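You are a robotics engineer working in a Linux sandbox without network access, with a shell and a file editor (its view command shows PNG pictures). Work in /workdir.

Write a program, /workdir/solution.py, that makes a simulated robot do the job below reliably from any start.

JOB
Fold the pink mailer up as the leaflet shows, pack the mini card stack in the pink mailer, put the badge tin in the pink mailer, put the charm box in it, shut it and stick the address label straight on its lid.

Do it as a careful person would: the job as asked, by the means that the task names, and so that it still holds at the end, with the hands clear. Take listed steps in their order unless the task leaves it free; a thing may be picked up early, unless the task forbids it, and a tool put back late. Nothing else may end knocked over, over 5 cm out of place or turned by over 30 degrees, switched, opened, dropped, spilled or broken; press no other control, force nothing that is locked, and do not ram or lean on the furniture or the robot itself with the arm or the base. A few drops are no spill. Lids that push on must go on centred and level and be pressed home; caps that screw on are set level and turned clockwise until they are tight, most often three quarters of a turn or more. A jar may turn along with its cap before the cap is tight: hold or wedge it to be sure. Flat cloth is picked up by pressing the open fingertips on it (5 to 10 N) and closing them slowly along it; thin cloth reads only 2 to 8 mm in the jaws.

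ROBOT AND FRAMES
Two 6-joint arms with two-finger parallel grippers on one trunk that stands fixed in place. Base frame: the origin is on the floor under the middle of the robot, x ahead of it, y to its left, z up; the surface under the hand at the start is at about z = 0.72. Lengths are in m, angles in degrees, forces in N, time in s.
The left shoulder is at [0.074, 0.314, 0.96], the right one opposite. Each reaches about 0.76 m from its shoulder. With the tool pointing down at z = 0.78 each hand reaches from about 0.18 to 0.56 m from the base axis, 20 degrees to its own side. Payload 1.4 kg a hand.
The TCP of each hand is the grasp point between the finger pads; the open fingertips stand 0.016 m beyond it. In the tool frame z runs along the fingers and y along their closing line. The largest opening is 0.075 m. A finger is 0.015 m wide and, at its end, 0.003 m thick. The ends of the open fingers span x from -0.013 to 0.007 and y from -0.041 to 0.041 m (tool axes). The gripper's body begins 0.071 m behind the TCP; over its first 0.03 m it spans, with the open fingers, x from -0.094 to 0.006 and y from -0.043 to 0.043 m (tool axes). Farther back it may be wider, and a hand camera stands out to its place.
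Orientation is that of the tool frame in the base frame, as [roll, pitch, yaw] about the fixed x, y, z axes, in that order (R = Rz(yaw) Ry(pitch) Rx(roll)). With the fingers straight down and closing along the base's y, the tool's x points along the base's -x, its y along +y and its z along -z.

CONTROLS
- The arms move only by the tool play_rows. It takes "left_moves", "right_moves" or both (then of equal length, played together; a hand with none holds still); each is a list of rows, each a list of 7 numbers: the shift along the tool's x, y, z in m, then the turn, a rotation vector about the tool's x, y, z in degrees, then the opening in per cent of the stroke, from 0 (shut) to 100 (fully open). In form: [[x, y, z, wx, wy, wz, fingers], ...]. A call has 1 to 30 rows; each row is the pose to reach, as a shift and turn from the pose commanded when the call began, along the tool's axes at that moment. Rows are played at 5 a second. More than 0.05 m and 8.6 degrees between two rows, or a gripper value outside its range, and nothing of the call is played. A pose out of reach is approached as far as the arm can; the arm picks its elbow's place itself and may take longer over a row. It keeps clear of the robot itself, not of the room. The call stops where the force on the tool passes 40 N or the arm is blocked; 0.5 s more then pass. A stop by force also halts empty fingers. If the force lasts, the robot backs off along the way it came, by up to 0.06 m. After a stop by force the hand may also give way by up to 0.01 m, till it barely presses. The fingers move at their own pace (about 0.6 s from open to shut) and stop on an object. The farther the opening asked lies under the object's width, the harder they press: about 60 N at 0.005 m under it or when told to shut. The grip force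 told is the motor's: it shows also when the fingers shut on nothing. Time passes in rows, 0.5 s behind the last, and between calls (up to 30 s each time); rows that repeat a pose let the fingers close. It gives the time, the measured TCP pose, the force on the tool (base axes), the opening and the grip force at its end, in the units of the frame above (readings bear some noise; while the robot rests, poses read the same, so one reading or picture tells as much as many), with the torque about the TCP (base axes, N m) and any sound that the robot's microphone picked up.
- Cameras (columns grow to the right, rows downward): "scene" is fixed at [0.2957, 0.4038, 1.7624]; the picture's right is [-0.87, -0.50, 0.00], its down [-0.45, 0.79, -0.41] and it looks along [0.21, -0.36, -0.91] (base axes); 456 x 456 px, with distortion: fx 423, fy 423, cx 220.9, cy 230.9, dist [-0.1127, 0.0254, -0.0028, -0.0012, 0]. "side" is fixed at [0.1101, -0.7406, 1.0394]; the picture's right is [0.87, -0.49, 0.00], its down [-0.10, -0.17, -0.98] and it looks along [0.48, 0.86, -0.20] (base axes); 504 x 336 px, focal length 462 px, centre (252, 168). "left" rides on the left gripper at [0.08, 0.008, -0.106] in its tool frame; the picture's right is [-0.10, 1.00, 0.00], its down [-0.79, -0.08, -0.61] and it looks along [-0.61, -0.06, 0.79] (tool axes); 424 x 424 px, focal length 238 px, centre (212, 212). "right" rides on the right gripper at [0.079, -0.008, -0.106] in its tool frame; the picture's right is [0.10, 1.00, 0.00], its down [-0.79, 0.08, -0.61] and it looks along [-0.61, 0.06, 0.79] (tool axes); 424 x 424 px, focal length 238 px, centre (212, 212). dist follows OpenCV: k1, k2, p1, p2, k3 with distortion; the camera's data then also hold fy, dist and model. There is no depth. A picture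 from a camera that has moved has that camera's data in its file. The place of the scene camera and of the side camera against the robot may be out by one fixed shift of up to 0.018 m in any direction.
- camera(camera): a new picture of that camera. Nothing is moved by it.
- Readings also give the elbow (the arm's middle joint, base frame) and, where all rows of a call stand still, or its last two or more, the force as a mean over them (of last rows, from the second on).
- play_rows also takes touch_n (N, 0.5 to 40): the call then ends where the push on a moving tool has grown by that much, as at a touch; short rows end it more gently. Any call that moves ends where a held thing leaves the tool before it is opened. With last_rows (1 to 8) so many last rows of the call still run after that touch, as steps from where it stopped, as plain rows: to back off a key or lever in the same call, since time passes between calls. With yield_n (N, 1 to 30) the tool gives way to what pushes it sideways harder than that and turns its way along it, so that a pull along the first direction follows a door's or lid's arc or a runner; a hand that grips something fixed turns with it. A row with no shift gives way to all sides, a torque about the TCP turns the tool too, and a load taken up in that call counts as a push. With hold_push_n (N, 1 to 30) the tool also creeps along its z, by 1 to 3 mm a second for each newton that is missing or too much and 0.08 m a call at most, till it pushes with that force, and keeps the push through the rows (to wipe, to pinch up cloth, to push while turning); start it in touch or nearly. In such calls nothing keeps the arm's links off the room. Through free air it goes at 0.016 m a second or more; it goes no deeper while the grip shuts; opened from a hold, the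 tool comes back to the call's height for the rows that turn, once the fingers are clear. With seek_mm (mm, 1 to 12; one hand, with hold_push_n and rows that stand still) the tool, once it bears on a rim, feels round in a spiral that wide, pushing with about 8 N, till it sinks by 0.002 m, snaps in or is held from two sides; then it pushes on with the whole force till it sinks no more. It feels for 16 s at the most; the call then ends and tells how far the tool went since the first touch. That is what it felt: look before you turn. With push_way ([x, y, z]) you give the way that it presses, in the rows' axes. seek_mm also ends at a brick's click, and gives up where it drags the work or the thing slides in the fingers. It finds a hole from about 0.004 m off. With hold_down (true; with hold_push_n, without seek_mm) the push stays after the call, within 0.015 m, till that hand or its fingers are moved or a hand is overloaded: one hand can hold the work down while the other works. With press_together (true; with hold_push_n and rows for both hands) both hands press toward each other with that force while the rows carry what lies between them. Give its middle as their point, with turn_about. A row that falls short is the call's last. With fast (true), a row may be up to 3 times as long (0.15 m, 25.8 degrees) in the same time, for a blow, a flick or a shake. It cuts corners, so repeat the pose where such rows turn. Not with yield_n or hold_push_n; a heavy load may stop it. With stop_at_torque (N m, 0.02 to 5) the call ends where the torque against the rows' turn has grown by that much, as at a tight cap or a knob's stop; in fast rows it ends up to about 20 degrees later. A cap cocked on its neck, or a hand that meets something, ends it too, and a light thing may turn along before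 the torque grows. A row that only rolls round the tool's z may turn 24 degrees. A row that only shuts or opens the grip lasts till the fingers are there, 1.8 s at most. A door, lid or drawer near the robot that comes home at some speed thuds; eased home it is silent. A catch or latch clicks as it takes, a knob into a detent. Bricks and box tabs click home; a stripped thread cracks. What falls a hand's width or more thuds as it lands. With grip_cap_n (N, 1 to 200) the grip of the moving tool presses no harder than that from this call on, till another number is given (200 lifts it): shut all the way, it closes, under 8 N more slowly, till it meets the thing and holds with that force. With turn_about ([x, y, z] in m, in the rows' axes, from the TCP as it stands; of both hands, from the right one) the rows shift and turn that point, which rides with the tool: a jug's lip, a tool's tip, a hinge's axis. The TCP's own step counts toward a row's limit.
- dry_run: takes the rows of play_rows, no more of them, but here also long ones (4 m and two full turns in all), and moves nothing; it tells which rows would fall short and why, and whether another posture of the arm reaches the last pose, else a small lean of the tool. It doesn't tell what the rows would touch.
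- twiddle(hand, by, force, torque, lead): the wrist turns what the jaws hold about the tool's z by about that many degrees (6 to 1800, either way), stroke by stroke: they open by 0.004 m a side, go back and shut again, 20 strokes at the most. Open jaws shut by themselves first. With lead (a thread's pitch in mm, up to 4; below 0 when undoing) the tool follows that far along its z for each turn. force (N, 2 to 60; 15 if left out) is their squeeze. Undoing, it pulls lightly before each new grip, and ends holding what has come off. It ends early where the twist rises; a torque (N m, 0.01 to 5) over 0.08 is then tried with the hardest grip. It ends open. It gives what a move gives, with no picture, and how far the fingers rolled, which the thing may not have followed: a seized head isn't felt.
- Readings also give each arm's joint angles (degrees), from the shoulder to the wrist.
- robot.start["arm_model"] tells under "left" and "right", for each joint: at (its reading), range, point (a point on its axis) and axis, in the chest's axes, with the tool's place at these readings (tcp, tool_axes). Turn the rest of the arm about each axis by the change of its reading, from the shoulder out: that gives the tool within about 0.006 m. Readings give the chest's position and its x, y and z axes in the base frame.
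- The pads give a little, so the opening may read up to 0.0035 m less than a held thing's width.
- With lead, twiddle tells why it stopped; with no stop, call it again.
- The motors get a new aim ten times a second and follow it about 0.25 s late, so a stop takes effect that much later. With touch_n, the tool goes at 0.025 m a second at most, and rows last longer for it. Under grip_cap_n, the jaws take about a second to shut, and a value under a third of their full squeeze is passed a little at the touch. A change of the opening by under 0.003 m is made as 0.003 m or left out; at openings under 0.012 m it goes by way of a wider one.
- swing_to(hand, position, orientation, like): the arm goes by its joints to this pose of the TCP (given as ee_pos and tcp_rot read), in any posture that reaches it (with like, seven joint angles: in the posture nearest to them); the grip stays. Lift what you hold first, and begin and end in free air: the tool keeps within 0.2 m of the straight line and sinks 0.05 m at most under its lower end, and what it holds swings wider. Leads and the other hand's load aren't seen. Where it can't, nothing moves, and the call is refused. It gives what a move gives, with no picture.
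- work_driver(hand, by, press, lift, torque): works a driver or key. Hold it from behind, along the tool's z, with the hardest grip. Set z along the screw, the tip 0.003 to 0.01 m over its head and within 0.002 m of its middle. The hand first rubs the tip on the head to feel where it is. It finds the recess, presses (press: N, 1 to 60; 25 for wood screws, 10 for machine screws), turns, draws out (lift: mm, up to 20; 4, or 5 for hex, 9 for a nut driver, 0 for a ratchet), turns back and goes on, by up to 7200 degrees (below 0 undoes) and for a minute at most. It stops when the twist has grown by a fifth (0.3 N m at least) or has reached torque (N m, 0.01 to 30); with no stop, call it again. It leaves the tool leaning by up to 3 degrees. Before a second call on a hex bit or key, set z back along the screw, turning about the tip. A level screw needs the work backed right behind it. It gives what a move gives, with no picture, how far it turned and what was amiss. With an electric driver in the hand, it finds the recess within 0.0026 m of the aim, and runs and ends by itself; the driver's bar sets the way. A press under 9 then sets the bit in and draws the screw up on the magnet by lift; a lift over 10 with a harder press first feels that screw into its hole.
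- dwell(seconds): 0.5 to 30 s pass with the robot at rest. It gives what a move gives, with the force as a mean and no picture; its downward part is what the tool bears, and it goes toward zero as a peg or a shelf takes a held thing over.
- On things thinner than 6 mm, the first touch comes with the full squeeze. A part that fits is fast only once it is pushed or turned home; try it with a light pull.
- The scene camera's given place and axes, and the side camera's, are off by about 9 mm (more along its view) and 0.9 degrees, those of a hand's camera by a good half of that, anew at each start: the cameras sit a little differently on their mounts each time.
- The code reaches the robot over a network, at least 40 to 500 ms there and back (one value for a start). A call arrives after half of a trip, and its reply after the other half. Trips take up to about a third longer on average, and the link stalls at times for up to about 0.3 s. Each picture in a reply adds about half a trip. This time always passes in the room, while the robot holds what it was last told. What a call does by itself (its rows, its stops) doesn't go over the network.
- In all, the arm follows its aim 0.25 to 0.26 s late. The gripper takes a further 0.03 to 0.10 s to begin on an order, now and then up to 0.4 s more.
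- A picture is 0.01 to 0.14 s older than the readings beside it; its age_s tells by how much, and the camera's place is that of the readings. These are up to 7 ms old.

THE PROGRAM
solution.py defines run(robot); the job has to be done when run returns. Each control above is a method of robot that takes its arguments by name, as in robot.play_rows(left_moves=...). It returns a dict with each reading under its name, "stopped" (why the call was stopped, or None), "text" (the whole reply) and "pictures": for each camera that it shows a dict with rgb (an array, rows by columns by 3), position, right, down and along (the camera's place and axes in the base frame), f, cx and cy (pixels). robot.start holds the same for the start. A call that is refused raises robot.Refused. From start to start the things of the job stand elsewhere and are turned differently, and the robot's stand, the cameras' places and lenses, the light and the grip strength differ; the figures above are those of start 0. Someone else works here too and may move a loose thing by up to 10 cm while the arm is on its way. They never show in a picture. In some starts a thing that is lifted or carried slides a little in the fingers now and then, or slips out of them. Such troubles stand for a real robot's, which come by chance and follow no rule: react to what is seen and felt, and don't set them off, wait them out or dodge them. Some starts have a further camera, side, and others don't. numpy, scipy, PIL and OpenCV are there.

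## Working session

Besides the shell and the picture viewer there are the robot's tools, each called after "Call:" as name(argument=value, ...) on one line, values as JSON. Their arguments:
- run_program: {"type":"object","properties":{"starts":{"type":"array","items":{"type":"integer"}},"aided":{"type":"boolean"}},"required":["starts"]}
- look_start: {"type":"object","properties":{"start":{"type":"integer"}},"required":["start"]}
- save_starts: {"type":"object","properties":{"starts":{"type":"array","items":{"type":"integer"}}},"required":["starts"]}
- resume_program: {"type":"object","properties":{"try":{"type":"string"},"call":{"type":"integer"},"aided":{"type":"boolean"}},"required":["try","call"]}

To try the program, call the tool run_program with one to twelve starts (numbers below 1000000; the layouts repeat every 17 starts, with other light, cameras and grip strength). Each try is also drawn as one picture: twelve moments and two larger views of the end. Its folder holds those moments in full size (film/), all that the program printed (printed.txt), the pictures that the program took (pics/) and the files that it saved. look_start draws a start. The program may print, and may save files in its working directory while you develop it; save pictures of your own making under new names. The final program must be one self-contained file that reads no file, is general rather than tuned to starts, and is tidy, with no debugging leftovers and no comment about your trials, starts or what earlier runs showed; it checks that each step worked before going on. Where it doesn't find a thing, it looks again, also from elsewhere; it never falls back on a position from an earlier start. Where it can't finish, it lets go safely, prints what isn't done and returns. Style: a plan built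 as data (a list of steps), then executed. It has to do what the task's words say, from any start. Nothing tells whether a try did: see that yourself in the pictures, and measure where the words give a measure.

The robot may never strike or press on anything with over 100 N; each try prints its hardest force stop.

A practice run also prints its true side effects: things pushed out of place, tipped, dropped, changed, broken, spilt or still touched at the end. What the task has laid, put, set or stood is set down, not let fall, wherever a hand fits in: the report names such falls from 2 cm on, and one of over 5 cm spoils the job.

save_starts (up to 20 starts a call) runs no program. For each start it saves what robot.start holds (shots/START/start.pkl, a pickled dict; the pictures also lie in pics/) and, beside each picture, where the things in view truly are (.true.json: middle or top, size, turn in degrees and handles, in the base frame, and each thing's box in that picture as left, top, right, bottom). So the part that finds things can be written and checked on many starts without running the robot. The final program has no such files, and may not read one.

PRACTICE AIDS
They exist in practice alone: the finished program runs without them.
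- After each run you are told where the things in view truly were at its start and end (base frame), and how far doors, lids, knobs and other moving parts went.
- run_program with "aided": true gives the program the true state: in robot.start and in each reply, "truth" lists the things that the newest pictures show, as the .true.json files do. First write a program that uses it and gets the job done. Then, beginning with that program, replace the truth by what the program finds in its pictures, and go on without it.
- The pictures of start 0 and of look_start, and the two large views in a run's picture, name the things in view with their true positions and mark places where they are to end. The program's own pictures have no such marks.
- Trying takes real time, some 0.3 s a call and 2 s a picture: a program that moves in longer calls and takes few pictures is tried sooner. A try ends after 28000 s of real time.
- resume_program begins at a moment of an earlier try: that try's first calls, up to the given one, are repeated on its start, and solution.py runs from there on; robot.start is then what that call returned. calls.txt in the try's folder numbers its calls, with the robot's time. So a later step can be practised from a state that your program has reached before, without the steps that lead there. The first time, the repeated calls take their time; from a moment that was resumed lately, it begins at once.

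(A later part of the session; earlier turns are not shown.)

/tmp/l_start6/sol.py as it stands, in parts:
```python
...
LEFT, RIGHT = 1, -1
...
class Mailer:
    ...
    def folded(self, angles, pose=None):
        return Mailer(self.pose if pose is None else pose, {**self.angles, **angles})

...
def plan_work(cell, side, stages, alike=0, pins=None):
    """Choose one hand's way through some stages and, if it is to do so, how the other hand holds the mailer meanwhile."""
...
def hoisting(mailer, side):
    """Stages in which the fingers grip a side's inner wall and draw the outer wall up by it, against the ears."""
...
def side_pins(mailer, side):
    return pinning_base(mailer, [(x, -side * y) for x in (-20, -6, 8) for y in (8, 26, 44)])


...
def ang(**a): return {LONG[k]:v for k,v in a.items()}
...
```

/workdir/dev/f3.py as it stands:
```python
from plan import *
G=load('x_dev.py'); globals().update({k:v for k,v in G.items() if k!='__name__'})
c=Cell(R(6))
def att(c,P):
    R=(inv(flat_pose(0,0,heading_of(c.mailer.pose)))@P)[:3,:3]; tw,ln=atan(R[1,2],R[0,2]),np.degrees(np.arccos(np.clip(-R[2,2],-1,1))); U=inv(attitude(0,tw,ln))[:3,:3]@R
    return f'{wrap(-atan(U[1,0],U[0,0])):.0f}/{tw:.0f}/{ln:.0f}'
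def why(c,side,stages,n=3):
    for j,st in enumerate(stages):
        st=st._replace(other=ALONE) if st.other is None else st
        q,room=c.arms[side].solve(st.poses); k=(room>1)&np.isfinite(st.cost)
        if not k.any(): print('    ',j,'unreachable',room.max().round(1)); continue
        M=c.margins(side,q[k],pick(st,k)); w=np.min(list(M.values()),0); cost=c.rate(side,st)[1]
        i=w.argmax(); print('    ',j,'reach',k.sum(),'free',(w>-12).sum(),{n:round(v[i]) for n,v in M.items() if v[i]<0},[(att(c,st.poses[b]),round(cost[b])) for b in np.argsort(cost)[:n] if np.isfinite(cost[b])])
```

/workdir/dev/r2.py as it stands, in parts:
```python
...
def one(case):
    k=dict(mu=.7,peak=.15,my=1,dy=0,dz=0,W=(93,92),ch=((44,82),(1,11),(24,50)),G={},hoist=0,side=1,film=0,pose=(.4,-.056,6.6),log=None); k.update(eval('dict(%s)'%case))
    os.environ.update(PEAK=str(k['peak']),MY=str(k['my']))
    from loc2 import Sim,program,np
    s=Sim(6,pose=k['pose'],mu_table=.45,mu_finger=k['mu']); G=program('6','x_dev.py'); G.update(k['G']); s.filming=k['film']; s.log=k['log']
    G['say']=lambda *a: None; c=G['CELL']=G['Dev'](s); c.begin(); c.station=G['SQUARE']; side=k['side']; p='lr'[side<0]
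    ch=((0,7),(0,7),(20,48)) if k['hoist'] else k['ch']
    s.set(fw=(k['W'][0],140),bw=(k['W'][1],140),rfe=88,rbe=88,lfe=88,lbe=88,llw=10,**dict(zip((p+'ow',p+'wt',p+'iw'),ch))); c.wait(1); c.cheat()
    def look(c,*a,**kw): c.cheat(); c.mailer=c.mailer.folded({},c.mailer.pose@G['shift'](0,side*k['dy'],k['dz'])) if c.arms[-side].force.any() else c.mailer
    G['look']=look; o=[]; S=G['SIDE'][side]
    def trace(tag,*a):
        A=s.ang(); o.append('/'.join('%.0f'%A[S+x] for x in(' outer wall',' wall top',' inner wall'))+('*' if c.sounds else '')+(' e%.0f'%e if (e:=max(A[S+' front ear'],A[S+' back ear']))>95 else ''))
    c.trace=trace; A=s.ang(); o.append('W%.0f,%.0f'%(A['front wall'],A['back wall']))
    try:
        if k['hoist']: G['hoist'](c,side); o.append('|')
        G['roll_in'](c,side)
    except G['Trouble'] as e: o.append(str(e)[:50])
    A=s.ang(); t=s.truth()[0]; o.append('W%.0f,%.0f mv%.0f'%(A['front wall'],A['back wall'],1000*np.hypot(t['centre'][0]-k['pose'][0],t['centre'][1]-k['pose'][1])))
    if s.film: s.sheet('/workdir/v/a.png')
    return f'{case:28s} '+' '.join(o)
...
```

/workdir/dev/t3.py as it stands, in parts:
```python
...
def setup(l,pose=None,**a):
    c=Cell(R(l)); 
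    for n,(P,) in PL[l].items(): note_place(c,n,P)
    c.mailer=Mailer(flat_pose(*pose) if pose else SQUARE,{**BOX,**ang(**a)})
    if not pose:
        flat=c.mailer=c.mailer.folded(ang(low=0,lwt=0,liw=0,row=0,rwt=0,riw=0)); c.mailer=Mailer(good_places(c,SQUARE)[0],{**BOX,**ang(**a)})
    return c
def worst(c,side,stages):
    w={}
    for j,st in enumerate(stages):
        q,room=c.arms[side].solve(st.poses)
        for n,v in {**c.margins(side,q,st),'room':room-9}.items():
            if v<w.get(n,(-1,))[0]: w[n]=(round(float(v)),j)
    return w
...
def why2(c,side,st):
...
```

```bash
cd /workdir; cat dev/wl.py dev/p.sh dev/tr.sh; for s in 0 1 3 4 6 8 10 11 12 13 14 15; do echo "== $s"; awk '/^>> /{step=$0} /held|done/{ if (step ~ /carry_over|raise_back|swing_front/) { m=""; for(i=1;i<=NF;i++) if ($i ~ /^(fw|bw|l)~?=/) m=m" "$i; printf "%s %s%s; ", substr(step,4,14), $3, m } }' runs/047_start$s/out.txt | cut -c1-420; echo; done
```

```text
import sys,re,glob
run,start,a,b=sys.argv[1:5]; keys=sys.argv[5:]
head=""
for l in open(glob.glob(f'/workdir/runs/{run}_start{start}')[0]+'/out.txt'):
    if l.startswith('>>'): head=l.strip()
    m=re.match(r'#(\d+) t(\d+) (\S+)',l)
    if m and int(a)<=int(m[1])<=int(b):
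        g=lambda k:(re.search(r'\b'+k+r'(~?=[-\d.]+)',l) or [0,'=0'])[1]
        v=lambda k:(lambda m:m and k+','.join(f'{float(x):.0f}' for x in m[1].split()) or '')(re.search(k+r'\[([^\]]*)\]',l))
        print(head[3:22],m[1],'t'+m[2],m[3],*[k+g(k) for k in keys],v('tip'),v('err'),v('F'))
#!/bin/bash
# p.sh RUN START [from-regex] [drop-regex]
cd /workdir; echo "== $1 $2"; sed -n "/${3:->> }/,\$p" runs/$1_start$2/out.txt | grep -v "level\|NO WAY\|thread\|^  File\|^    [a-z~^]\|^ *[~^]" | grep -v "${4:-^   look}" | sed -E 's/ 72[12]\.[0-9]?\]/]/; s/ [a-z]+~?=-?(0\.[0-9]|1\.[0-9])\b//g; s/ [a-z]+~=[-0-9.]+//g; s/ lag \[[^]]*\]//; s/ +/ /g; s/\[ /[/g; s/stopped in row/row/; s/\(the readings.*//' | cut -c1-${W:-170}
#!/bin/bash
# tr.sh RUN: steps with troubles
cd /workdir; for d in runs/$1_*; do echo -n "${d##*start}: "; awk '/^>>/{s=$0; sub(/>> /,"",s)} /TROUBLE/{t=$0; sub(/ *TROUBLE /,"",t); gsub(/the /,"",t); printf "[%s: %s] ", s, substr(t,1,46)} /SOUND/{printf "<%s %s> ", s, $4} /Error/{print}' $d/out.txt; echo; done
== 0
raise_back_wal done fw=22 bw~=63 l~=1.0; carry_over 1 1 held fw=22 bw=139; carry_over 1 1 done fw=22 bw=80; swing_front_wa done fw=44 bw=76; carry_over -1  held fw=140 bw=76; carry_over -1  done fw=83 bw=76; 

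== 1
raise_back_wal done fw=24 bw~=63 l~=-0.8; swing_front_wa done fw=55 bw=62; 

== 3
raise_back_wal done l~=0.7 bw~=62 fw=19; carry_over 1 1 held bw=138 fw=19; carry_over 1 1 done bw=78 fw=19; swing_front_wa done bw=71 fw=43; carry_over -1  held bw=71 fw=140; carry_over -1  done bw=71 fw=83; 

== 4
raise_back_wal done fw=22 bw=62; carry_over 1 1 done fw~=22 bw~=62; swing_front_wa done fw=44 bw=60; carry_over -1  held fw=141 bw=60; carry_over -1  done fw=84 bw=60; 

== 6
raise_back_wal done fw=25 bw~=62 l~=1.0; carry_over 1 1 held fw=25 bw=138 l=0.6; carry_over 1 1 done fw=25 bw=80 l=0.6; swing_front_wa done fw=44 bw=76; carry_over -1  held fw=141 bw=76; carry_over -1  done fw=84 bw=76; 

== 8
raise_back_wal done fw=25 bw~=63; carry_over 1 1 held fw=25 bw=138; carry_over 1 1 done fw=25 bw=80; swing_front_wa done fw=44 bw=76; carry_over -1  held fw=140 bw=76; carry_over -1  done fw=83 bw=76; 

== 10
raise_back_wal done; swing_front_wa done; 

== 11
raise_back_wal done fw=24 bw~=61 l~=0.9; carry_over 1 1 held fw=24 bw=138; carry_over 1 1 done fw=24 bw=80; swing_front_wa done fw=43 bw=76; carry_over -1  held fw=140 bw=76; carry_over -1  done fw=83 bw=76; 

== 12
raise_back_wal done fw=17 bw=62; swing_front_wa done fw=55 bw=60; 

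== 13
raise_back_wal done bw=62 fw=19; carry_over 1 1 held bw=138 fw=19; carry_over 1 1 done bw=80 fw=19; swing_front_wa done bw=76 fw=43; carry_over -1  held bw=76 fw=140; carry_over -1  done bw=76 fw=84; 

== 14
raise_back_wal done fw=33 bw=58; carry_over 1 1 held fw=33 bw=137 l=-2.0; carry_over 1 1 done fw=33 bw=79; swing_front_wa done fw=45 bw=76; carry_over -1  held fw=141 bw=76; carry_over -1  done fw=84 bw=76; 

== 15
raise_back_wal done fw=23 bw~=62 l~=0.5; carry_over 1 1 held fw=23 bw=138; carry_over 1 1 done fw=23 bw~=80; swing_front_wa done fw=44 bw=77; carry_over -1  held fw=76 bw=74; carry_over -1  done fw=76 bw=74; 
```

```bash
cd /workdir; cat dev/t3.py; diff <(sed -n '/^def hoisting/,/^def side_pins/p' dev/f_fold_047.py) <(sed -n '/^def hoisting/,/^def side_pins/p' src/f_fold.py); grep -n "hoist\|^#4[0-2]" runs/047_start13/out.txt | cut -c1-200 | head -30
```

```text
from f3 import *
PL=pickle.load(open('/workdir/dev/places.pkl','rb'))
BOX=ang(fw=86,bw=86,lfe=90,lbe=90,rfe=90,rbe=90,low=90,lwt=90,liw=90,row=90,rwt=90,riw=90,llw=10)
def setup(l,pose=None,**a):
    c=Cell(R(l)); 
    for n,(P,) in PL[l].items(): note_place(c,n,P)
    c.mailer=Mailer(flat_pose(*pose) if pose else SQUARE,{**BOX,**ang(**a)})
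    if not pose:
        flat=c.mailer=c.mailer.folded(ang(low=0,lwt=0,liw=0,row=0,rwt=0,riw=0)); c.mailer=Mailer(good_places(c,SQUARE)[0],{**BOX,**ang(**a)})
    return c
def worst(c,side,stages):
    w={}
    for j,st in enumerate(stages):
        q,room=c.arms[side].solve(st.poses)
        for n,v in {**c.margins(side,q,st),'room':room-9}.items():
            if v<w.get(n,(-1,))[0]: w[n]=(round(float(v)),j)
    return w
BW=float(sys.argv[1]) if sys.argv[1:] else 86
if __name__=='__main__':
  for l in (0,1,5,8,11,16):
    c=setup(l,bw=BW); o=f'{l:2d} {np.r_[c.mailer.pose[:2,3],heading_of(c.mailer.pose)].round()}'
    for n in ITEMS:
        t=time.time(); w=plan_packing(c,LEFT,n); T=w.stages[0][1].poses; o+=f"| {w.effort:.0f} {time.time()-t:.1f}s cant {np.degrees(np.arcsin(T[2,1])):.0f} {att(c,w.stages[1][2].poses)} {worst(c,LEFT,sum(w.stages,[]))}".replace("'",'')
        c.packed[n]=pile(c); c.blocks.pop(n)
    print(o)
def which(c,side,st):
    arm=c.arms[side]; q=arm.solve(st.poses)[0]; C,Rr=arm.balls(arm.true_links(q),st.opening); o=[]
    for n in PANELS:
        d=st.mailer.distance(C,[k for k in PANELS if k!=n])-Rr
        if n in st.touches: d[BEHIND_TIP<75]=99
        i=d.argmin()
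        if d[i]<8: o.append((short(n),int(i),int(BEHIND_TIP[i]),round(float(d[i]),1)))
    return o
def why2(c,side,st):
    o=[]
    for j,s in enumerate(st):
        s=s._replace(other=ALONE); q,room=c.arms[side].solve(s.poses); k=(room>1)&np.isfinite(s.cost+0*room)
        if not k.any(): o.append(f'{j}:r'); continue
        M=c.margins(side,q[k],pick(s,k)); w=np.min(list(M.values()),0); i=w.argmax()
        if w[i]<-2: o.append(f'{j}:'+str({n[:3]:round(v[i]) for n,v in M.items() if v[i]<0}))
    return ' '.join(o).replace("'",'')
4c4
<     raised, bent = chain_angles(mailer, side)
---
>     raised, top, bent = chain_angles(mailer, side)
6c6
<     start = max(bent, 58 - raised)
---
>     start = max(bent, 58 - raised - top)
9c9
<         state = mailer.folded(chain(side, angle, bend))
---
>         state = mailer.folded(chain(side, angle, top, bend))
17c17
<             + [stage(raised, bend) for bend in np.linspace(start, 100 - raised, 3)] + [stage(angle, 100 - angle) for angle in np.linspace(raised, 86, 7)[1:]])
---
>             + [stage(angle, min(start, 104 - top - angle)) for angle in np.linspace(raised, 88, 8)])
235:>> hoist 1
250:#400 t838 grip tip[-28.  179.6  36.5] err[-3.5  2.8  1.4] F[-0.4  0.8 -0.6] w2.1 lag [9. 1.] | [ 416. -131.  721.] 6.0 0 rbe=80 bw=67 rfe=84 fw=72 lbe=80 low=0.5 lwt=9 liw=48 lfe=82 llw~=10
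251:#402 t841 turn tip[-27.  152.5  43. ] err[-2.5  2.3  0.6] F[-4.5  5.4  1.1] w2.1 lag [4. 1.] | [ 416. -131.  721.] 6.0 0 rbe=80 bw=67 rfe=84 fw=72 lbe=80 low=1.8 lwt=11 liw=87 lfe=82 llw~=10
252:#404 t845 turn tip[-27.   94.4 108. ] err[-2.7  7.8  1.1] F[-4.1  6.5 -1.3] w2.1 lag [15.  3.] | [ 416. -131.  721.] 6.0 0 rbe=80 bw=67 rfe=84 fw=72 lbe=85 low=79 lwt=-1.2 liw=23 lfe=85 llw~=10
255:#411 t864 done | [ 416. -131.  721.] 6.0 0 rbe=80 bw=67 rfe=84 fw=72 lbe~=81 low~=44 lwt=1.0 liw=45 lfe~=83 llw~=10
256:CHECKPOINT #412 t866 hoist 1
262:#423 t889 in tip[-18.8 161.6  77.2] err[-2.6  1.4 -1.8] F[-0.7  1.5  1.5] w12.2 lag [5. 1.] | [ 416. -131.  721.] 6.0 0 rbe=80 bw=67 rfe=84 fw=72 lbe=81 low=44 lwt=1.0 liw=45 lfe=83 llw~=10
263:#425 t892 roll tip[-17.6 133.7  84.9] err[-1.4  1.   0.3] F[-2.2  2.6 -0.3] w18.2 lag [4. 0.] | [ 416. -131.  721.] 6.0 0 rbe=80 bw=67 rfe=84 fw=72 lbe=81 low=55 lwt=2.2 liw=50 lfe=83 llw~=10
264:#427 t895 roll tip[-16.9 124.   74.7] err[-0.8  0.6  2.6] F[0.4 1.1 3.3] w67.9 lag [12.  1.] | [ 416. -131.  721.] 6.0 0 rbe=80 bw=67 rfe=84 fw=72 lbe=81 low=72 lwt=6.6 liw=72 lfe=83 llw~=10
265:#429 t897 roll tip[-15.5 114.4  58.4] err[ 0.6 -0.8  3. ] F[0.7 0.3 2.5] w68.1 lag [13.  1.] | [ 416. -131.  721.] 6.0 0 rbe=80 bw=67 rfe=84 fw=72 lbe=82 low=74 lwt=6.7 liw=69 lfe=83 llw~=10
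337:>> hoist -1
352:CHECKPOINT #584 t1144 hoist -1
```

```bash
cd /workdir; cat src/g_pack.py src/h_label.py
```

```text
# ---------------------------------------------------------------- packing

SLACK = 7.0


def carrying(cell, side, *legs):
    """Work of several legs, with free travel between them, in which a hand keeps the same grip on a thing."""
    legs = [[stage._replace(other=ALONE) for stage in leg] for leg in legs]
    cost = sum(cell.rate_alike(side, leg)[1] for leg in legs)
    if not np.isfinite(cost).any():
        raise Trouble(f"no clear way for the {SIDE[side]} hand")
    return Work(cost.min(), side, [[pick(stage, cost.argmin()) for stage in leg] for leg in legs], None, cell.mailer)


def in_mailer(cell, point):
    return (np.abs(apply(inv(cell.mailer.pose), point)[:2]) < (HALF_DEPTH, WING_HINGE)).all()


def pile(cell):
    """The pose of an item set on what lies in the middle of the mailer already, in the mailer's frame."""
    tops = [pose[2, 3] + MAT_TOP + ITEM_HEIGHT for pose in cell.packed.values() if np.linalg.norm(pose[:2, 3]) < 60]
    return flat_pose(7, 0, 90, max(tops + [CARD]) - MAT_TOP)


def fetching(cell, name, lengthwise):
    """Stages that take an item by two sides, and stages that set it on the pile in the mailer, leaning away from the lid."""
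    width, disc = THINGS[name].size[0 if lengthwise else 1], not THINGS[name].ranges[2]
    yaw, nod, cant, fin = grid(range(90 * lengthwise, 360, 30 if disc else 180), range(0, 64, 7), range(-12, 13, 3), (90, -90))
    opening, cost = min(width + 20, OPEN), ((nod - 14) / 14) ** 2 + (cant / 2.5) ** 2 + 8 * lengthwise
    take = skimming(turn(0, cant) @ attitude(0, 0, nod), (MAT_TOP + 3) * UP, 0, opening)
    take = cell.places[name] @ turn(2, yaw) @ shift(z=-0.4 * np.abs(cant)) @ take
    lay = skimming(turn(1, -7) @ attitude(fin, fin, np.minimum(nod, 42)), (MAT_TOP + 5) * UP, 0, width)
    lay = cell.mailer.pose @ shift(*pile(cell)[:3, 3]) @ lay
    over = shift(z=WALL_HEIGHT + 22 - MAT_TOP - pile(cell)[2, 3] + np.maximum(nod - 42, 0)) @ shift(*-6 * cell.mailer.pose[:3, 0]) @ lay
    yielding = cell.mailer.folded({"front wall": 84, "lid": min(cell.mailer.angles["lid"], 0) - 5, "tuck flap": min(cell.mailer.angles["tuck flap"], 0) - 10})
    return ([Stage(shift(z=height) @ take @ shift(z=-back), opening, cell.mailer, (name, "mat"), cost)
             for height, back in ((15, 40), (0, 0), (12, 0), (30, 55))],
            [Stage(poses, width + SLACK, yielding, ("front wall", "back wall", "lid", "base"))
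             for poses in (shift(*-25 * cell.mailer.pose[:3, 0] + 10 * UP) @ over, over, lay)])


def plan_packing(cell, side, name):
    length, width = THINGS[name].size[:2]
    work = easiest(lambda lengthwise: carrying(cell, side, *fetching(cell, name, lengthwise)), (False, True)[:1 + (width < length < OPEN - 10)])
    if work is None:
        raise Trouble(f"the {SIDE[side]} hand cannot get at the {name}")
    return work


def spot(cell, side, name):
    """Find a thing anew: with a hand's camera or, failing that, with the scene camera and the arms out of the way."""
    picture = photograph(cell, side)
    pose = locate(picture, THINGS[name], cell.places[name], (120, 120, THINGS[name].ranges[2]))
    cell.found(picture, name, pose)
    if pose is not None:
        return note_place(cell, name, pose)
    for hand in SIDE:
        cell.park(hand)
    if survey(cell, photograph(cell), [name]):
        raise Trouble(f"the {name} is not seen")
    cell.travel(side, cell.arms[side].target)


def approach(cell, side, name):
    """Bring a hand over an item, going by its own camera; gives the stages that take it and those that lay it down."""
    for _ in range(4):
        expected, (take, lay) = cell.places[name], plan_packing(cell, side, name).stages
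        cell.travel(side, take[0].poses, take[0].opening)
        spot(cell, side, name)
        if remoteness(expected, cell.places[name]) < 25 and np.allclose(cell.arms[side].target, take[0].poses, atol=3):
            return [stage._replace(poses=cell.places[name] @ inv(expected) @ stage.poses) for stage in take], lay
    raise Trouble(f"the {name} does not stay where it was seen")


def pack(cell, name):
    side = arranged(cell, lambda side: plan_packing(cell, side, name), (LEFT, RIGHT)).side
    cell.park(-side)
    take, lay = approach(cell, side, name)
    arm, planned = cell.arms[side], lay[0].mailer

    def check_grip():
        if abs(arm.width + SLACK - lay[0].opening) > 6:
            raise Trouble(f"the {name} is not in the fingers")

    rows = cell.track(side, [Way(shift(z=8) @ take[1].poses @ shift(z=-16))], 10)
    cell.play({side: rows + cell.track(side, ways_of(take[1:2]), 4, rows)})
    cell.trace("at", side, SIDE[side])
    cell.move(side, Way(None, 0), rest=6, grip_cap_n=18)
    cell.trace("grip", side, SIDE[side])
    check_grip()
    cell.move(side, *[Way(stage.poses) for stage in take[2:]], pace=12)
    cell.blocks.pop(name)
    arm.burden = np.r_[FINGERTIP - (0, 0, 6), THINGS[name].size[0] / 2]
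    cell.travel(side, lay[0].poses, pace=9)
    check_grip()
    look(cell, side)
    lay = following(cell, lay, planned)
    rows = cell.track(side, [Way(lay[1].poses), Way(shift(z=12) @ lay[2].poses)], 8)
    cell.play({side: rows + cell.track(side, [Way(lay[2].poses)], 4, rows)})
    cell.trace("down", side, SIDE[side])
    check_grip()
    cell.move(side, Way(None, lay[0].opening), rest=2, grip_cap_n=200)
    arm.burden = EMPTY
    cell.follow(side, lay[1::-1], pace=10)
    cell.move(side, Way(None, OPEN))
    picture = photograph(cell, side)
    pose = locate(picture, THINGS[name], cell.mailer.pose @ pile(cell), (50, 70, THINGS[name].ranges[2]))
    cell.found(picture, name, pose)
    if pose is None or not in_mailer(cell, pose[:3, 3]):
        raise Trouble(f"the {name} is not seen in the mailer")
    cell.packed[name] = inv(cell.mailer.pose) @ pose


# ---------------------------------------------------------------- shutting

def gripping_lid(mailer, side):
    """A stage in which the fingers reach down over the tuck flap and grip the lid."""
    along, tilt, flip = grid(side * vec(0, 25, 50), range(-24, 25, 8), (1, -1))
    return Stage(gripping(mailer.frames()["lid"], LID_DEPTH - 9, along, tilt, flip), 40, mailer, ("lid", "tuck flap"),
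                 (tilt / 16) ** 2 + (along / 25) ** 2, FREE, ALONE)


def gripping_front(mailer, side):
    """A stage in which the fingers grip the front wall near one end and press the mailer down by it."""
    along, tilt, flip = grid(-side * vec(25, 40, 55), range(-60, 61, 10), (1, -1))
    return Stage(gripping(mailer.folded({"front wall": 90}).frames()["front wall"], 44, along, tilt, flip), 34, mailer, ("front wall",),
                 (tilt / 40) ** 2 + (along / 40) ** 2, wrench(-6 * UP), ALONE)


def follow_braced(cell, side, stages, pace, backed=None):
    """Follow stages while the other hand, which grips the work or stands behind it, pushes back as hard."""
    arm, other = cell.arms[side], cell.arms[-side]
    rows = cell.track(side, ways_of(stages), pace)
    levers = apply(arm.true_links(np.array([joints for joints, _, _ in rows]))[-1], FINGERTIP) - apply(other.target, FINGERTIP)
    back = cell.mailer.pose[:3, 0]
    cell.play({side: rows, -side: [(other.aim, other.grip, wrench(-force[:3], lever) if backed is None else wrench(-back * max(force[:3] @ back, 0)))
                                   for (_, _, force), lever in zip(rows, levers)]})


def fold_wing(cell, side, top=172, seconds=10):
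    wing = f"{SIDE[side]} lid wing"
    work = begin(cell, arranged(cell, lambda side: plan_work(cell, side, turning_in(cell.mailer, side, wing, (38, -side * 52), top), 2,
                                                             gripping_lid(cell.mailer, -side)), [side]))
    cell.follow(side, work[:2], pace=9)
    cell.trace("in", side, SIDE[side])
    follow_braced(cell, side, work[2:] + [work[-1]._replace(force=1.3 * work[-1].force)], 9)
    back, rest = eased(cell, work, wing, seconds)
    cell.trace("held", side, "scene")
    follow_braced(cell, side, back, 12)
    cell.mailer = cell.mailer.folded({wing: rest})
    lift_off(cell, side)
    lift_off(cell, -side, 40, 85)
    look(cell, None, [span(wing, 50, 130)])


def creasing(mailer, side, top):
    """Stages in which the fingers grip the tuck flap from its side and turn it down, leaning the lid back."""
    flap = "tuck flap"
    out, tilt, flip = grid((24, 34), range(20, 111, 10), (1, -1))

    def stage(angle, opening=0.0):
        state = mailer.folded({flap: angle, "lid": mailer.angles["lid"] - 22 * angle / top})
        return Stage(gripping(state.frames()[flap], out, side * 58, side * tilt, flip), opening, state, (flap, f"{SIDE[side]} lid wing"),
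                     ((tilt - 60) / 40) ** 2)

    around = stage(mailer.angles[flap], 34)
    return [around._replace(poses=around.poses @ shift(z=-55)), around] + [stage(angle) for angle in np.linspace(mailer.angles[flap], top, 9)]


def crease_tuck(cell, top=108, seconds=3):
    planned = arranged(cell, lambda side: plan_work(cell, side, creasing(cell.mailer, side, top), 10, gripping_front(cell.mailer, -side)), (RIGHT, LEFT))
    side, work = planned.side, begin(cell, planned)
    cell.follow(side, work[:2], pace=7)
    cell.trace("at", side, SIDE[side])
    cell.move(side, Way(None, 0), rest=1, grip_cap_n=200)
    cell.follow(side, work[2:], pace=9)
    cell.trace("turn", side, "scene")
    back, rest = eased(cell, work[2:], "tuck flap", seconds)
    cell.follow(side, back[:-1], pace=12)
    cell.mailer = cell.mailer.folded({"tuck flap": rest})
    lift_off(cell, side, 34)
    lift_off(cell, -side, 34)
    look(cell, None, [span("tuck flap", 20, 90)])


def shutting(mailer, side):
    """Stages that pinch the tuck flap toward the lid, swing both down until the flap is behind the front wall, and press the lid home."""
    flap, upright, nods = "tuck flap", 90 - mailer.angles["back wall"], range(-45, 46, 5)
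    ajar, bent, along = mailer.angles["lid"] - upright, mailer.angles[flap], side * 10

    def pinch(lid, tuck, slack):
        lid, tuck, out = max(lid, ajar + 3), max(tuck, bent + 2), 37
        state, lean = mailer.folded({"lid": lid + upright, flap: tuck}), max(lid + tuck / 2 - 95, 0)
        frames, point = state.frames(), state.point(flap, out, along, -CARD / 2)
        width = (apply(inv(frames["lid"]), point)[2] + CARD / 2) / cos(lid - lean)
        stage = straddling(state, point, 180, -lean, min(width + slack, OPEN), (flap, "lid", "front wall"), nods)
        across = resistance(flap, tuck, bent) / out
        lengthwise = (resistance("lid", lid + upright, ajar + upright) - across * (out + LID_DEPTH * cos(tuck))) / LID_DEPTH / sin(tuck)
        return stage._replace(force=wrench(frames[flap][:3, :3] @ vec(lengthwise, 0, across)))

    def press(lid, tuck, lean, opening, force):
        state = mailer.folded({"lid": lid + upright, flap: tuck})
        stage = straddling(state, state.point("lid", LID_DEPTH - 36, along, -CARD / 2), 180, -lean, opening, (flap, "lid", "front wall"), nods, -1)
        return stage._replace(force=wrench(force * state.frames()["lid"][:3, 2]))

    stages = [pinch(*values) for values in ((0, 0, OPEN), (22, bent + 9, OPEN), (39, 77, OPEN), (45, 94, 25), (46, 114, 12), (52, 116, 4), (58, 116, 0), (66, 112, 0))]
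    stages += [press(*values) for values in ((74, 100, 20, 45, 2), (80, 95, 12, 56, 2.5), (86, 92, 6, 70, 3), (91, 90, 5, OPEN, 4), (92, 90, 5, OPEN, 8))]
    return [Stage(shift(z=height) @ stages[0].poses, OPEN, mailer, (flap,)) for height in (45, 12)] + stages


def backing(mailer, side):
    """A stage in which the shut fingers stand behind the middle of the back wall."""
    return pushing(mailer, side, "back wall", (46, side * 8), mailer.angles["back wall"])._replace(other=ALONE)


def shut_lid(cell):
    planned = arranged(cell, lambda side: plan_work(cell, side, shutting(cell.mailer, side), 14, backing(cell.mailer, -side)), (RIGHT, LEFT))
    side, work = planned.side, begin(cell, planned)
    for a, b in ((0, 3), (3, 5), (5, 7), (7, 9), (9, 12), (12, 15)):
        follow_braced(cell, side, work[a:b], 7, vec(1, 1, 0))
        cell.trace("shut", side, "scene")
        cell.trace("back", -side)
    cell.wait(2)
    cell.mailer = work[-1].mailer
    lift_off(cell, -side)
    lift_off(cell, side)
    look(cell, side, [[{"lid": 90, "tuck flap": 90}] + [{"lid": lid, "tuck flap": tuck} for lid in range(36, 90, 4) for tuck in range(40, 111, 10)]])
# ---------------------------------------------------------------- labelling

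LABEL = "address label"
LABEL_GRIP = shift(14 - LABEL_LENGTH / 2)
BARE_LABEL = Thing([Face(("white", "paper"), *rim(oblong(LABEL_LENGTH, LABEL_WIDTH), 0))], (0, 0, 0), 0, None)


def examine(cell, side, name, distance=200):
    """Bring a hand's camera over a thing and find its place there."""
    for _ in range(3):
        expected, centre = cell.places[name], apply(cell.places[name], vec(0, 0, THINGS[name].size[2]))
        attitudes = ATTITUDES[(ATTITUDES[:, 2, :3] @ LINE_OF_SIGHT) < -cos(40)]
        view = viewing(cell, side, centre, (distance, distance + 40), attitudes, 30 * (1 + attitudes[:, 2, :3] @ LINE_OF_SIGHT))
        cell.travel(side, view, OPEN)
        spot(cell, side, name)
        if remoteness(expected, cell.places[name]) < 45 and np.allclose(cell.arms[side].target, view, atol=3):
            return
    raise Trouble(f"the {name} does not stay where it was seen")


def label_place(mailer):
    """Where the leaflet shows the label on the lid."""
    return mailer.frames()["lid"] @ shift(HALF_DEPTH, -19, -CARD / 2) @ turn(1, 180)


def labelling(cell):
    """Stages that take the label by the end that stands out from the feeder and draw it off, and stages that lay it on the lid."""
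    yaw, pitch, fin = grid(range(-40, 41, 10), range(25, 56, 5), (90, -90))
    grips = LABEL_GRIP @ turn(2, yaw) @ attitude(fin, 0, 90 - pitch) @ shift(*-FINGERTIP)
    cost, label = (yaw / 8) ** 2 + ((pitch - 30) / 8) ** 2, cell.places[LABEL] @ shift(z=FEEDER_TOP)
    lid = label_place(cell.mailer)
    return ([Stage(label @ motion @ grips @ shift(z=-back), opening, cell.mailer, touches, cost)
             for motion, back, opening, touches in ((shift(z=5), 45, 36, ()), (shift(), 0, 36, (LABEL,)), (shift(), 0, 0, (LABEL,)),
                                                    (shift(-10, 0, 12), 0, 0, (LABEL,)), (shift(-15, 0, 70), 0, 0, ()))],
            [Stage(lid @ motion @ grips, opening, cell.mailer, ("lid",))
             for motion, opening in ((shift(-3, 0, 75), 0), (shift(-3, 0, 4), 0), (shift(-3, 0, 7), 8), (shift(-20, 0, 7), 8), (shift(-24, 0, 45), 8))])


def dabbing(mailer, spots, force):
    """A stage in which the shut fingers press on the label at one of some spots, given in its frame."""
    attitudes = flat_pose(0, 0, heading_of(mailer.pose), 0) @ ATTITUDES[-ATTITUDES[:, 2, 2] > cos(50)]
    down = np.concatenate([skimming(attitudes, apply(label_place(mailer), vec(*spot, 0))) for spot in spots])
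    return Stage(down, 0, mailer, ("lid",), 8 * (1 + down[:, 2, 2]), wrench(-force * UP), ALONE)


def plan_labelling(cell, side):
    work = carrying(cell, side, *labelling(cell))
    pin = holding(cell, -side, dabbing(cell.mailer, [(24, 0)], 4), work.stages[1])
    return work._replace(effort=work.effort + cell.effort, pin=pin)


def lay_label(cell):
    side = arranged(cell, lambda side: plan_labelling(cell, side), (RIGHT, LEFT)).side
    arm = cell.arms[side]
    cell.park(-side)
    examine(cell, side, LABEL)
    work = plan_labelling(cell, side)
    take, lay = work.stages
    cell.travel(side, take[0].poses, take[0].opening)
    cell.follow(side, take[1:2], pace=6)
    cell.move(side, Way(None, 0), rest=3, grip_cap_n=10)
    cell.follow(side, take[3:4], pace=3)
    cell.follow(side, take[4:], pace=8)
    cell.trace("peeled", side, "scene")
    gripped = inv(take[2].poses) @ cell.places[LABEL] @ shift(z=FEEDER_TOP) @ LABEL_GRIP
    pitch = np.degrees(np.arcsin(abs(gripped[2, 2])))
    nominal = gripped @ turn(1, pitch + 4) @ inv(LABEL_GRIP)
    arm.burden = np.r_[nominal[:3, 3], 44]
    cell.travel(side, lay[0].poses, pace=8)
    arm.burden = EMPTY
    cell.travel(-side, standoff(work.pin), 0)
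    picture = look(cell, -side)
    *lay, pin = following(cell, lay + [work.pin], work.mailer)
    if not cell.mock:
        held = locate(picture, BARE_LABEL, arm.pose @ nominal, (25, 25, 30))
        say("   label in hand", picture.rating, held is not None and six_of(inv(arm.pose @ nominal) @ held))
        if held is None:
            raise Trouble("the label is not in the fingers")
        lay = [stage._replace(poses=stage.poses @ nominal @ inv(held) @ arm.pose) for stage in lay]
    cell.move(side, Way(shift(z=50) @ lay[1].poses), pace=8)
    cell.follow(side, lay[1:2], pace=4)
    cell.trace("laid", side, SIDE[-side])
    rows = cell.track(-side, [Way(shift(z=8) @ pin.poses)], 12)
    cell.play({-side: rows + cell.track(-side, [Way(pin.poses), Way(None, None, pin.force)], 4, rows)})
    cell.trace("pinned", -side, SIDE[-side])
    cell.follow(side, lay[2:3], rest=2, grip_cap_n=200)
    cell.follow(side, lay[3:], pace=5)
    cell.trace("let go", side, SIDE[-side])
    lift_off(cell, -side)


def dabbing_all(mailer):
    dabs = [dabbing(mailer, [spot], 4) for spot in ((0, 0), (-28, 0), (-28, 18), (28, 18), (28, -18), (-28, -18))]
    return [dabs[0]._replace(poses=shift(z=50) @ dabs[0].poses, force=FREE)] + [
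        dab._replace(poses=shift(z=height) @ dab.poses, force=share * dab.force) for dab in dabs for height, share in ((14, 0), (4, 0), (0, 1), (14, 0))]


def press_label(cell):
    planned = arranged(cell, lambda side: plan_work(cell, side, dabbing_all(cell.mailer), 24), (LEFT, RIGHT))
    side, work = planned.side, begin(cell, planned)
    cell.follow(side, work, pace=6)
    lift_off(cell, side)
    for hand in SIDE:
        cell.park(hand)
    picture = look(cell)
    if not cell.mock:
        pose = locate(picture, BARE_LABEL, label_place(cell.mailer), (30, 30, 30))
        say("   label on lid", picture.rating, pose is not None and six_of(inv(label_place(cell.mailer)) @ pose))
```

```bash
cd /workdir; cat > dev/t1.py <<'E'
from t3 import *
import sys
for side,pose in ((LEFT,(400,-56,6.6)),(LEFT,(416,-131,6)),(RIGHT,(400,-56,6.6)),(RIGHT,(416,-131,6))):
    p='lr'[side<0]
    c=setup(6,pose,low=0,lwt=0,liw=0,row=0,rwt=0,riw=0); c.mailer=c.mailer.folded(ang(**{p+'iw':20}))
    st=hoisting(c.mailer,side)
    try: w=plan_work(c,side,st,10,side_pins(c.mailer,side)); print(side,pose,w.effort,worst(c,side,w.stages),att(c,w.stages[-1].poses))
    except Trouble as e: print(side,pose,e,why2(c,side,st))
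E
cd dev; time python3 t1.py
```

```text
1 (400, -56, 6.6) 45.81409916730447 {'mailer': (-2, 10), 'other arm': (-2, 10)} -5/16/42
1 (416, -131, 6) 46.49189031197644 {'other arm': (-3, 10), 'room': (-1, 10)} -2/34/24
-1 (400, -56, 6.6) no clear way for the right hand 1:{tab: -4, add: -17}
-1 (416, -131, 6) no clear way for the right hand 1:{tab: -4, add: -23} 2:{tab: -10, add: -18} 3:{tab: -10, add: -13}
real	0m4.943s
user	0m4.693s
sys	0m0.331s
```

```bash
cd /workdir; sed -i "s/G\['say'\]=lambda \*a: None;/G['say']=print if k.get('say') else lambda *a: None;/" dev/r2.py; time python3 dev/r2.py "hoist=1,say=1,G={'VERBOSE':2}" 2>&1 | cut -c1-200 | head -40
```

```text
hoist=1,say=1,G={'VERBOSE':2} W92,92 the arms cannot get at the work W92,92 mv0
   thread left 0.1s room 9 effort 2 {'beam': (-3, 0)} 12/-32/49 7/-22/44 2/-8/40 -2/7/40 -5/16/42
   NO WAY right [400. -56.   7.]
     0 reach 4385 free 3 {'mailer': -12}
     1 reach 3951 free 1140 {}
     2 reach 4385 free 0 {'other arm': -18, 'mailer': -13}
     3 reach 4385 free 0 {'other arm': -7, 'mailer': -13}
     4 reach 4385 free 0 {'mailer': -13}
     5 reach 4385 free 0 {'other arm': -5, 'mailer': -13}
     6 reach 4385 free 2 {'mailer': -12}
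     7 reach 4385 free 3 {'mailer': -12}
     8 reach 4385 free 3 {'mailer': -12}
     9 reach 4385 free 3 {'mailer': -12}
     10 reach 4385 free 3 {'mailer': -12}
     11 reach 4385 free 3 {'mailer': -12}
     12 reach 4385 free 3 {'mailer': -12}
   thread left 0.1s room 10 effort 1 {} 12/-32/49 7/-22/44 2/-8/40 -2/7/40 -5/16/42
   NO WAY right [400. -50.   5.]
   thread left 0.1s room 19 effort 1 {} 12/-32/49 7/-22/44 2/-8/40 -2/7/40 -5/16/42
   NO WAY right [385. -50.  -5.]
   thread left 0.1s room 23 effort 1 {} 12/-32/49 7/-22/44 2/-8/40 -2/7/40 -5/16/42
   NO WAY right [430. -50.   0.]
   NO WAY left [370. -50.  10.]
   thread left 0.1s room 4 effort 5 {'table': (-4, 1), 'mailer': (-3, 10)} 15/-24/57 9/-16/53 3/-6/50 -3/5/50 -7/11/51
   NO WAY right [415. -50.  15.]
   thread left 0.1s room 9 effort 1 {} 12/-32/49 7/-22/44 2/-8/40 -2/7/40 -5/16/42
   NO WAY right [400. -10.   5.]
   thread left 0.1s room 33 effort 1 {} 12/-32/49 7/-22/44 2/-8/40 -2/7/40 -5/16/42
   NO WAY right [415. -50. -10.]
   thread left 0.1s room 3 effort 5 {'beam': (-2, 0), 'table': (-4, 1), 'mailer': (-3, 10)} 15/-24/57 9/-16/53 3/-6/50 -3/5/50 -7/11/51
   NO WAY right [355. -50.   0.]
   NO WAY left [385. -50.  20.]
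   thread left 0.1s room 27 effort 1 {} 12/-32/49 7/-22/44 2/-8/40 -2/7/40 -5/16/42
   NO WAY right [415. -10.  -5.]
   thread left 0.1s room 5 effort 5 {'table': (-4, 1), 'mailer': (-3, 10)} 15/-24/57 9/-16/53 3/-6/50 -3/5/50 -7/11/51
   NO WAY right [370. -10.   0.]
   thread left 0.1s room 14 effort 1 {} 12/-32/49 7/-22/44 2/-8/40 -2/7/40 -5/16/42
   NO WAY right [445. -30.  10.]
   NO WAY left [385. -10.  15.]
   thread left 0.1s room 27 effort 1 {} 12/-32/49 7/-22/44 2/-8/40 -2/7/40 -5/16/42
real	0m36.140s
user	0m34.265s
sys	0m2.018s
```

```bash
cd /workdir; sed -i "s/W=(93,92)/W=(89,86)/" dev/r2.py; time python3 dev/r2.py "hoist=1" "dz=-3,dy=2,mu=.3" "dz=4,film=1,log=(25,60,1)" "peak=.5,dz=-3" 2>&1 | cut -c1-230 | head -60
```

```text
hoist=1                      W88,86 the mailer has moved W92,81 mv28
dz=-3,dy=2,mu=.3             W88,86 41/1/21 90/5/29 91/10/45 91/16/50 e100 93/21/55 e110 93/28/57 e110 94/38/58 e111 96/49/58 e126 a move ended early (force on left) W74,71 mv0
dz=4,film=1,log=(25,60,1)    W88,86 41/1/21 90/4/27 90/9/41 91/14/48 93/31/32 e110 93/42/28 e109 94/71/24 e109 94/72/23 e110 94/72/23 e110 94/73/23 e110 94/74/22 e111 93/75/22 e110 the left wall has not clicked home W79,78 mv0
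peak=.5,dz=-3                W88,86 41/1/21 90/6/31 92/12/44 e102 92/16/53 e104 94/15/60 e116 95/16/70 e121 97/17/80 e135 111/11/84 e175 127/9/87 e139 129/8/86 e137 129/4/105 e136 127/15/98 e134 the left wall has not clicked home 
   [sim #15] row 0 {'left': [-15.1, 12.8, 34.9, -1.2, -0.6, -0.3], 'right': [-3.5, -3.6, 25.9, 0.3, -0.3, 0.0]} {('table', 'base'): np.float64(50.8), ('table', 'right_outer_wall'): np.float64(7.4), ('base', 'right_f-1_0'): np.floa
  t26.0 [400. -56. 721.] 7 0.0 fw=81 bw=79 lfe=110 lbe=107 low=93 lwt=37 liw=30 llw=8 rfe=82 rbe=82 table:base=36 table:row=7 base:rf-1_0=24 low:lfe=26 low:lbe=8 lwt:lf1_0=17
  t27.0 [400. -56. 721.] 7 0.0 fw=80 bw=78 lfe=110 lbe=107 low=93 lwt=46 liw=25 llw=8 rfe=82 rbe=82 table:base=40 table:row=7 base:rf-1_0=24 low:lfe=27 low:lbe=10 lwt:lf1_0=21
  t28.0 [400. -56. 721.] 7 0.0 fw=79 bw=78 lfe=109 lbe=108 low=94 lwt=71 liw=24 llw=8 rfe=82 rbe=82 table:base=44 table:row=7 base:rf-1_0=24 low:lfe=25 low:lbe=16 lwt:lbe=10 lwt:lf1_0=26
  t29.0 [400. -56. 721.] 7 0.0 fw=78 bw=78 lfe=110 lbe=110 low=94 lwt=72 liw=23 llw=8 rfe=82 rbe=82 table:base=48 table:row=7 base:rf-1_0=24 low:lfe=27 lwt:lfe=5 low:lbe=23 lwt:lbe=14 lwt:lf1_0=32
  t30.0 [400. -56. 721.] 7 0.0 fw=78 bw=78 lfe=110 lbe=110 low=94 lwt=72 liw=23 llw=8 rfe=82 rbe=82 table:base=47 table:row=7 base:rf-1_0=24 low:lfe=25 lwt:lfe=7 low:lbe=23 lwt:lbe=11 lwt:lf1_0=31
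  t31.0 [400. -56. 721.] 7 0.0 fw=78 bw=78 lfe=110 lbe=110 low=94 lwt=73 liw=23 llw=8 rfe=82 rbe=82 table:base=48 table:row=7 base:rf-1_0=24 low:lfe=28 lwt:lfe=12 low:lbe=26 lwt:lbe=15 lwt:lf1_0=23 liw:lf-1_0=14
  t32.0 [400. -56. 721.] 7 0.0 fw=78 bw=78 lfe=110 lbe=110 low=94 lwt=73 liw=23 llw=8 rfe=81 rbe=82 table:base=47 table:row=7 base:rf-1_0=24 low:lfe=26 lwt:lfe=12 low:lbe=24 lwt:lbe=14 lwt:lf1_0=22 liw:lf-1_0=13
  t33.0 [400. -56. 721.] 6 0.0 fw=78 bw=78 lfe=110 lbe=111 low=94 lwt=74 liw=22 llw=8 rfe=81 rbe=81 table:base=47 table:row=7 base:rf-1_0=24 low:lfe=25 lwt:lfe=12 low:lbe=23 lwt:lbe=13 lwt:lf1_0=20 liw:lf-1_0=10
  t34.0 [400. -56. 721.] 6 0.0 fw=78 bw=78 lfe=111 lbe=111 low=94 lwt=74 liw=22 llw=8 rfe=81 rbe=81 table:base=47 table:row=7 base:rf-1_0=24 low:lfe=24 lwt:lfe=12 low:lbe=22 lwt:lbe=13 lwt:lf1_0=19 liw:lf-1_0=10
  t35.0 [400. -56. 721.] 6 0.0 fw=78 bw=79 lfe=109 lbe=110 low=93 lwt=75 liw=23 llw=8 rfe=81 rbe=81 table:base=39 table:row=6 base:rf-1_0=24 low:lfe=6 lwt:lfe=10 low:lbe=8 lwt:lbe=4 lwt:lf1_0=21
  t36.0 [400. -56. 721.] 6 0.0 fw=78 bw=79 lfe=110 lbe=110 low=94 lwt=75 liw=22 llw=8 rfe=81 rbe=81 table:base=39 table:row=6 base:rf-1_0=24 low:lfe=8 lwt:lfe=8 low:lbe=10 lwt:lbe=5 lwt:lf1_0=21
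  t37.0 [400. -56. 721.] 6 0.0 fw=78 bw=78 lfe=89 lbe=89 low=76 lwt=53 liw=31 llw=8 rfe=81 rbe=81 table:base=20 table:row=5 base:rf-1_0=24
  t38.0 [400. -56. 721.] 6 0.0 fw=79 bw=78 lfe=88 lbe=88 low=75 lwt=51 liw=30 llw=8 rfe=81 rbe=81 table:base=15 table:row=4 base:rf-1_0=18
  t39.0 [400. -56. 721.] 7 0.0 fw=79 bw=78 lfe=88 lbe=88 low=75 lwt=51 liw=30 llw=8 rfe=81 rbe=81 
real	0m12.850s
user	0m24.100s
sys	0m0.218s
```

```bash
cd /workdir; for s in 0 1 3 4 6 8 10 11 12 13 14 15; do echo "== $s"; awk '/^>> /{step=$0; if (step ~ /pry (left|right) inner/) printf "\n%s: ", substr(step,8,5)} /^#/{ if (step ~ /pry (left|right) inner/ && ($3=="in"||$3=="up"||$3=="done")) { m=""; p=(step ~ /left/)?"l":"r"; for(i=1;i<=NF;i++) { if ($i ~ "^"p"(ow|wt|iw)~?=") m=m" "substr($i,2); if ($i ~ /^w[0-9]/) w=$i }; printf "%s %s%s; ", $3, w, m } }' runs/047_start$s/out.txt | cut -c1-330; echo; done
```

```text
== 0

left : in w70.0 wt=0.7; up w54.2 iw=2.8; in w70.7 wt=0.9 iw=2.8; 
left : in w70.7 wt=0.6 iw=5.1; up w56.0 wt=3.4 iw=34; in w68.6 wt=0.7 iw=11; up w55.3 wt=4.9 iw=45; done w55.3 iw=18; 
right: in w66.1 wt=0.9; up w57.0 wt=6.1 iw=33; in w64.8 wt=0.8 iw=11; up w55.3 wt=3.6 iw=47; done w55.3 iw=19; 

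== 1

left : in w67.3 wt=0.5; up w53.8 wt=-1.3 iw=7.0; in w67.8 iw=7.1; up w52.6 wt=1.5 iw=8.8; in w66.1 iw=9; up w59.0 wt=3.2 iw=45; done w59.0 wt=-0.7 iw=18; 
right: in w59.6; up w53.6; in w53.5; up w53.5; in w53.3; up w53.4; in w56.2; up w53.2; in w62.2; up w53.0; in w55.8; up w52.8; 
right: in w53.9; up w53.6; in w56.8; up w53.8; in w58.4; up w53.0; done w53.0; 

== 3

left : in w67.2 wt=0.7; up w55.7 wt=2.2 iw=36; in w66.6 iw=11; up w56.3 wt=3.5 iw=44; done w56.3 iw=18; 
right: in w70.4 wt=0.8; up w57.3 wt=4.7 iw=34; in w67.5 iw=12; up w58.2 wt=5.7 iw=44; in w67.2 iw=17; up w57.0 wt=4.7 iw=51; done w57.0 iw=22; 

== 4

left : in w63.2; 
left : in w69.3 wt=0.5; up w59.7 wt=4.3 iw=33; in w67.0 iw=10; up w58.3 wt=2.7 iw=45; done w58.3 wt=-0.5 iw=18; 
right: in w70.2 wt=1.1; up w52.2 wt=0.5 iw=3.7; in w68.4 wt=1.2 iw=3.9; up w56.8 wt=8.0 iw=36; in w66.7 wt=1.4 iw=12; up w55.4 wt=5.6 iw=46; done w55.4 wt=0.5 iw=18; 

== 6

left : in w70.0 wt=0.9; up w51.9 wt=1.3; 
left : in w68.9 iw=1.0 wt=0.9; up w54.2 iw=7.9 wt=-0.9; in w64.3 iw=8.1; up w57.5 iw=45 wt=1.6; done w57.5 iw=19 wt=-0.6; 
right: in w67.1 wt=1.0; up w52.8 wt=-1.7 iw=8.7; in w65.0 iw=8.7; up w54.7 wt=2.9 iw=44; done w54.7 iw=18; 

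== 8

left : in w70.5 wt=0.8 iw=-0.5; up w56.0 wt=0.6 iw=3.7; in w70.0 wt=1.1 iw=3.8; up w59.5 wt=6.3 iw=38; in w67.8 wt=0.6 iw=14; up w56.0 wt=3.4 iw=49; done w56.0 iw=21; 
right: in w70.3 wt=0.5; up w59.2 wt=6.2 iw=30; in w70.5 iw=9; up w58.0 wt=2.9 iw=48; done w58.0 iw=20; 

== 10

left : in w70.2; up w55.0 wt=0.8 iw=-0.6; in w67.1 wt=1.1 iw=-0.5; up w54.8 wt=-0.9 iw=9.0; in w68.2 iw=8.9; up w56.1 wt=1.7 iw=46; done w56.1 wt=-0.5 iw=18; 
right: in w59.6; up w53.7; in w53.7; up w53.7; in w56.1; up w52.8; in w60.3; up w54.1; in w55.0; up w55.2; in w60.9; up w54.6; 
right: done w54.6; 

== 11

left : in w68.0 wt=0.9; up w53.3 iw=6.7; in w67.3 iw=6.7 wt=0.6; up w56.2 iw=40 wt=6.2; in w67.0 iw=14 wt=0.6; up w54.0 iw=48 wt=5.4; done w54.0 iw=19 wt=0.5; 
right: in w72.7 wt=0.7; up w54.0 wt=1.0; in w66.2 wt=1.2; up w54.0 wt=-0.6 iw=10; in w67.3 wt=0.5 iw=10; up w60.1 wt=5.8 iw=45; done w60.1 wt=0.9 iw=18; 

== 12

left : in w68.8 wt=0.8; up w52.8 wt=0.9 iw=-0.7; in w68.5 wt=1.2 iw=-0.5; up w57.6 wt=3.2 iw=36; in w63.4 iw=10; up w57.0 wt=2.2 iw=45; done w57.0 iw=18; 
right: 
right: done w57.0 wt=0.9 iw=1.0; 

== 13

left : in w66.8; up w57.7 wt=3.5 iw=35; in w67.9 iw=12; up w59.0 wt=4.3 iw=48; done w59.0 wt=-0.7 iw=20; 
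right: in w70.7 wt=0.6; up w55.1 wt=0.9 iw=-0.7; in w68.9 wt=1.0 iw=-0.7; up w56.7 wt=4.5 iw=33; in w69.4 wt=0.6 iw=12; up w55.6 wt=2.8 iw=47; done w55.6 iw=20; 

== 14

left : 
left : in w66.8; up w52.8 wt=-1.9 iw=6.2; in w68.3 iw=6.9; up w59.3 wt=3.0 iw=42; in w67.2 iw=16; up w56.0 wt=1.4 iw=54; done w56.0 iw=25; 
right: in w64.4 iw=0.5; up w58.9 iw=32 wt=4.6; in w67.8 iw=10 wt=0.6; up w58.3 iw=45 wt=4.1; done w58.3 iw=18; 

== 15

left : in w61.9; up w52.9; in w57.0; up w54.0; 
left : in w59.6 iw=0.8; up w52.9 iw=0.5; in w62.0 iw=1.0; up w58.5 iw=36 wt=0.9; in w60.5 iw=12 wt=-1.0; up w58.2 iw=49 wt=0.8; done w58.2 iw=20; 
right: 
right: done w58.2; 
```

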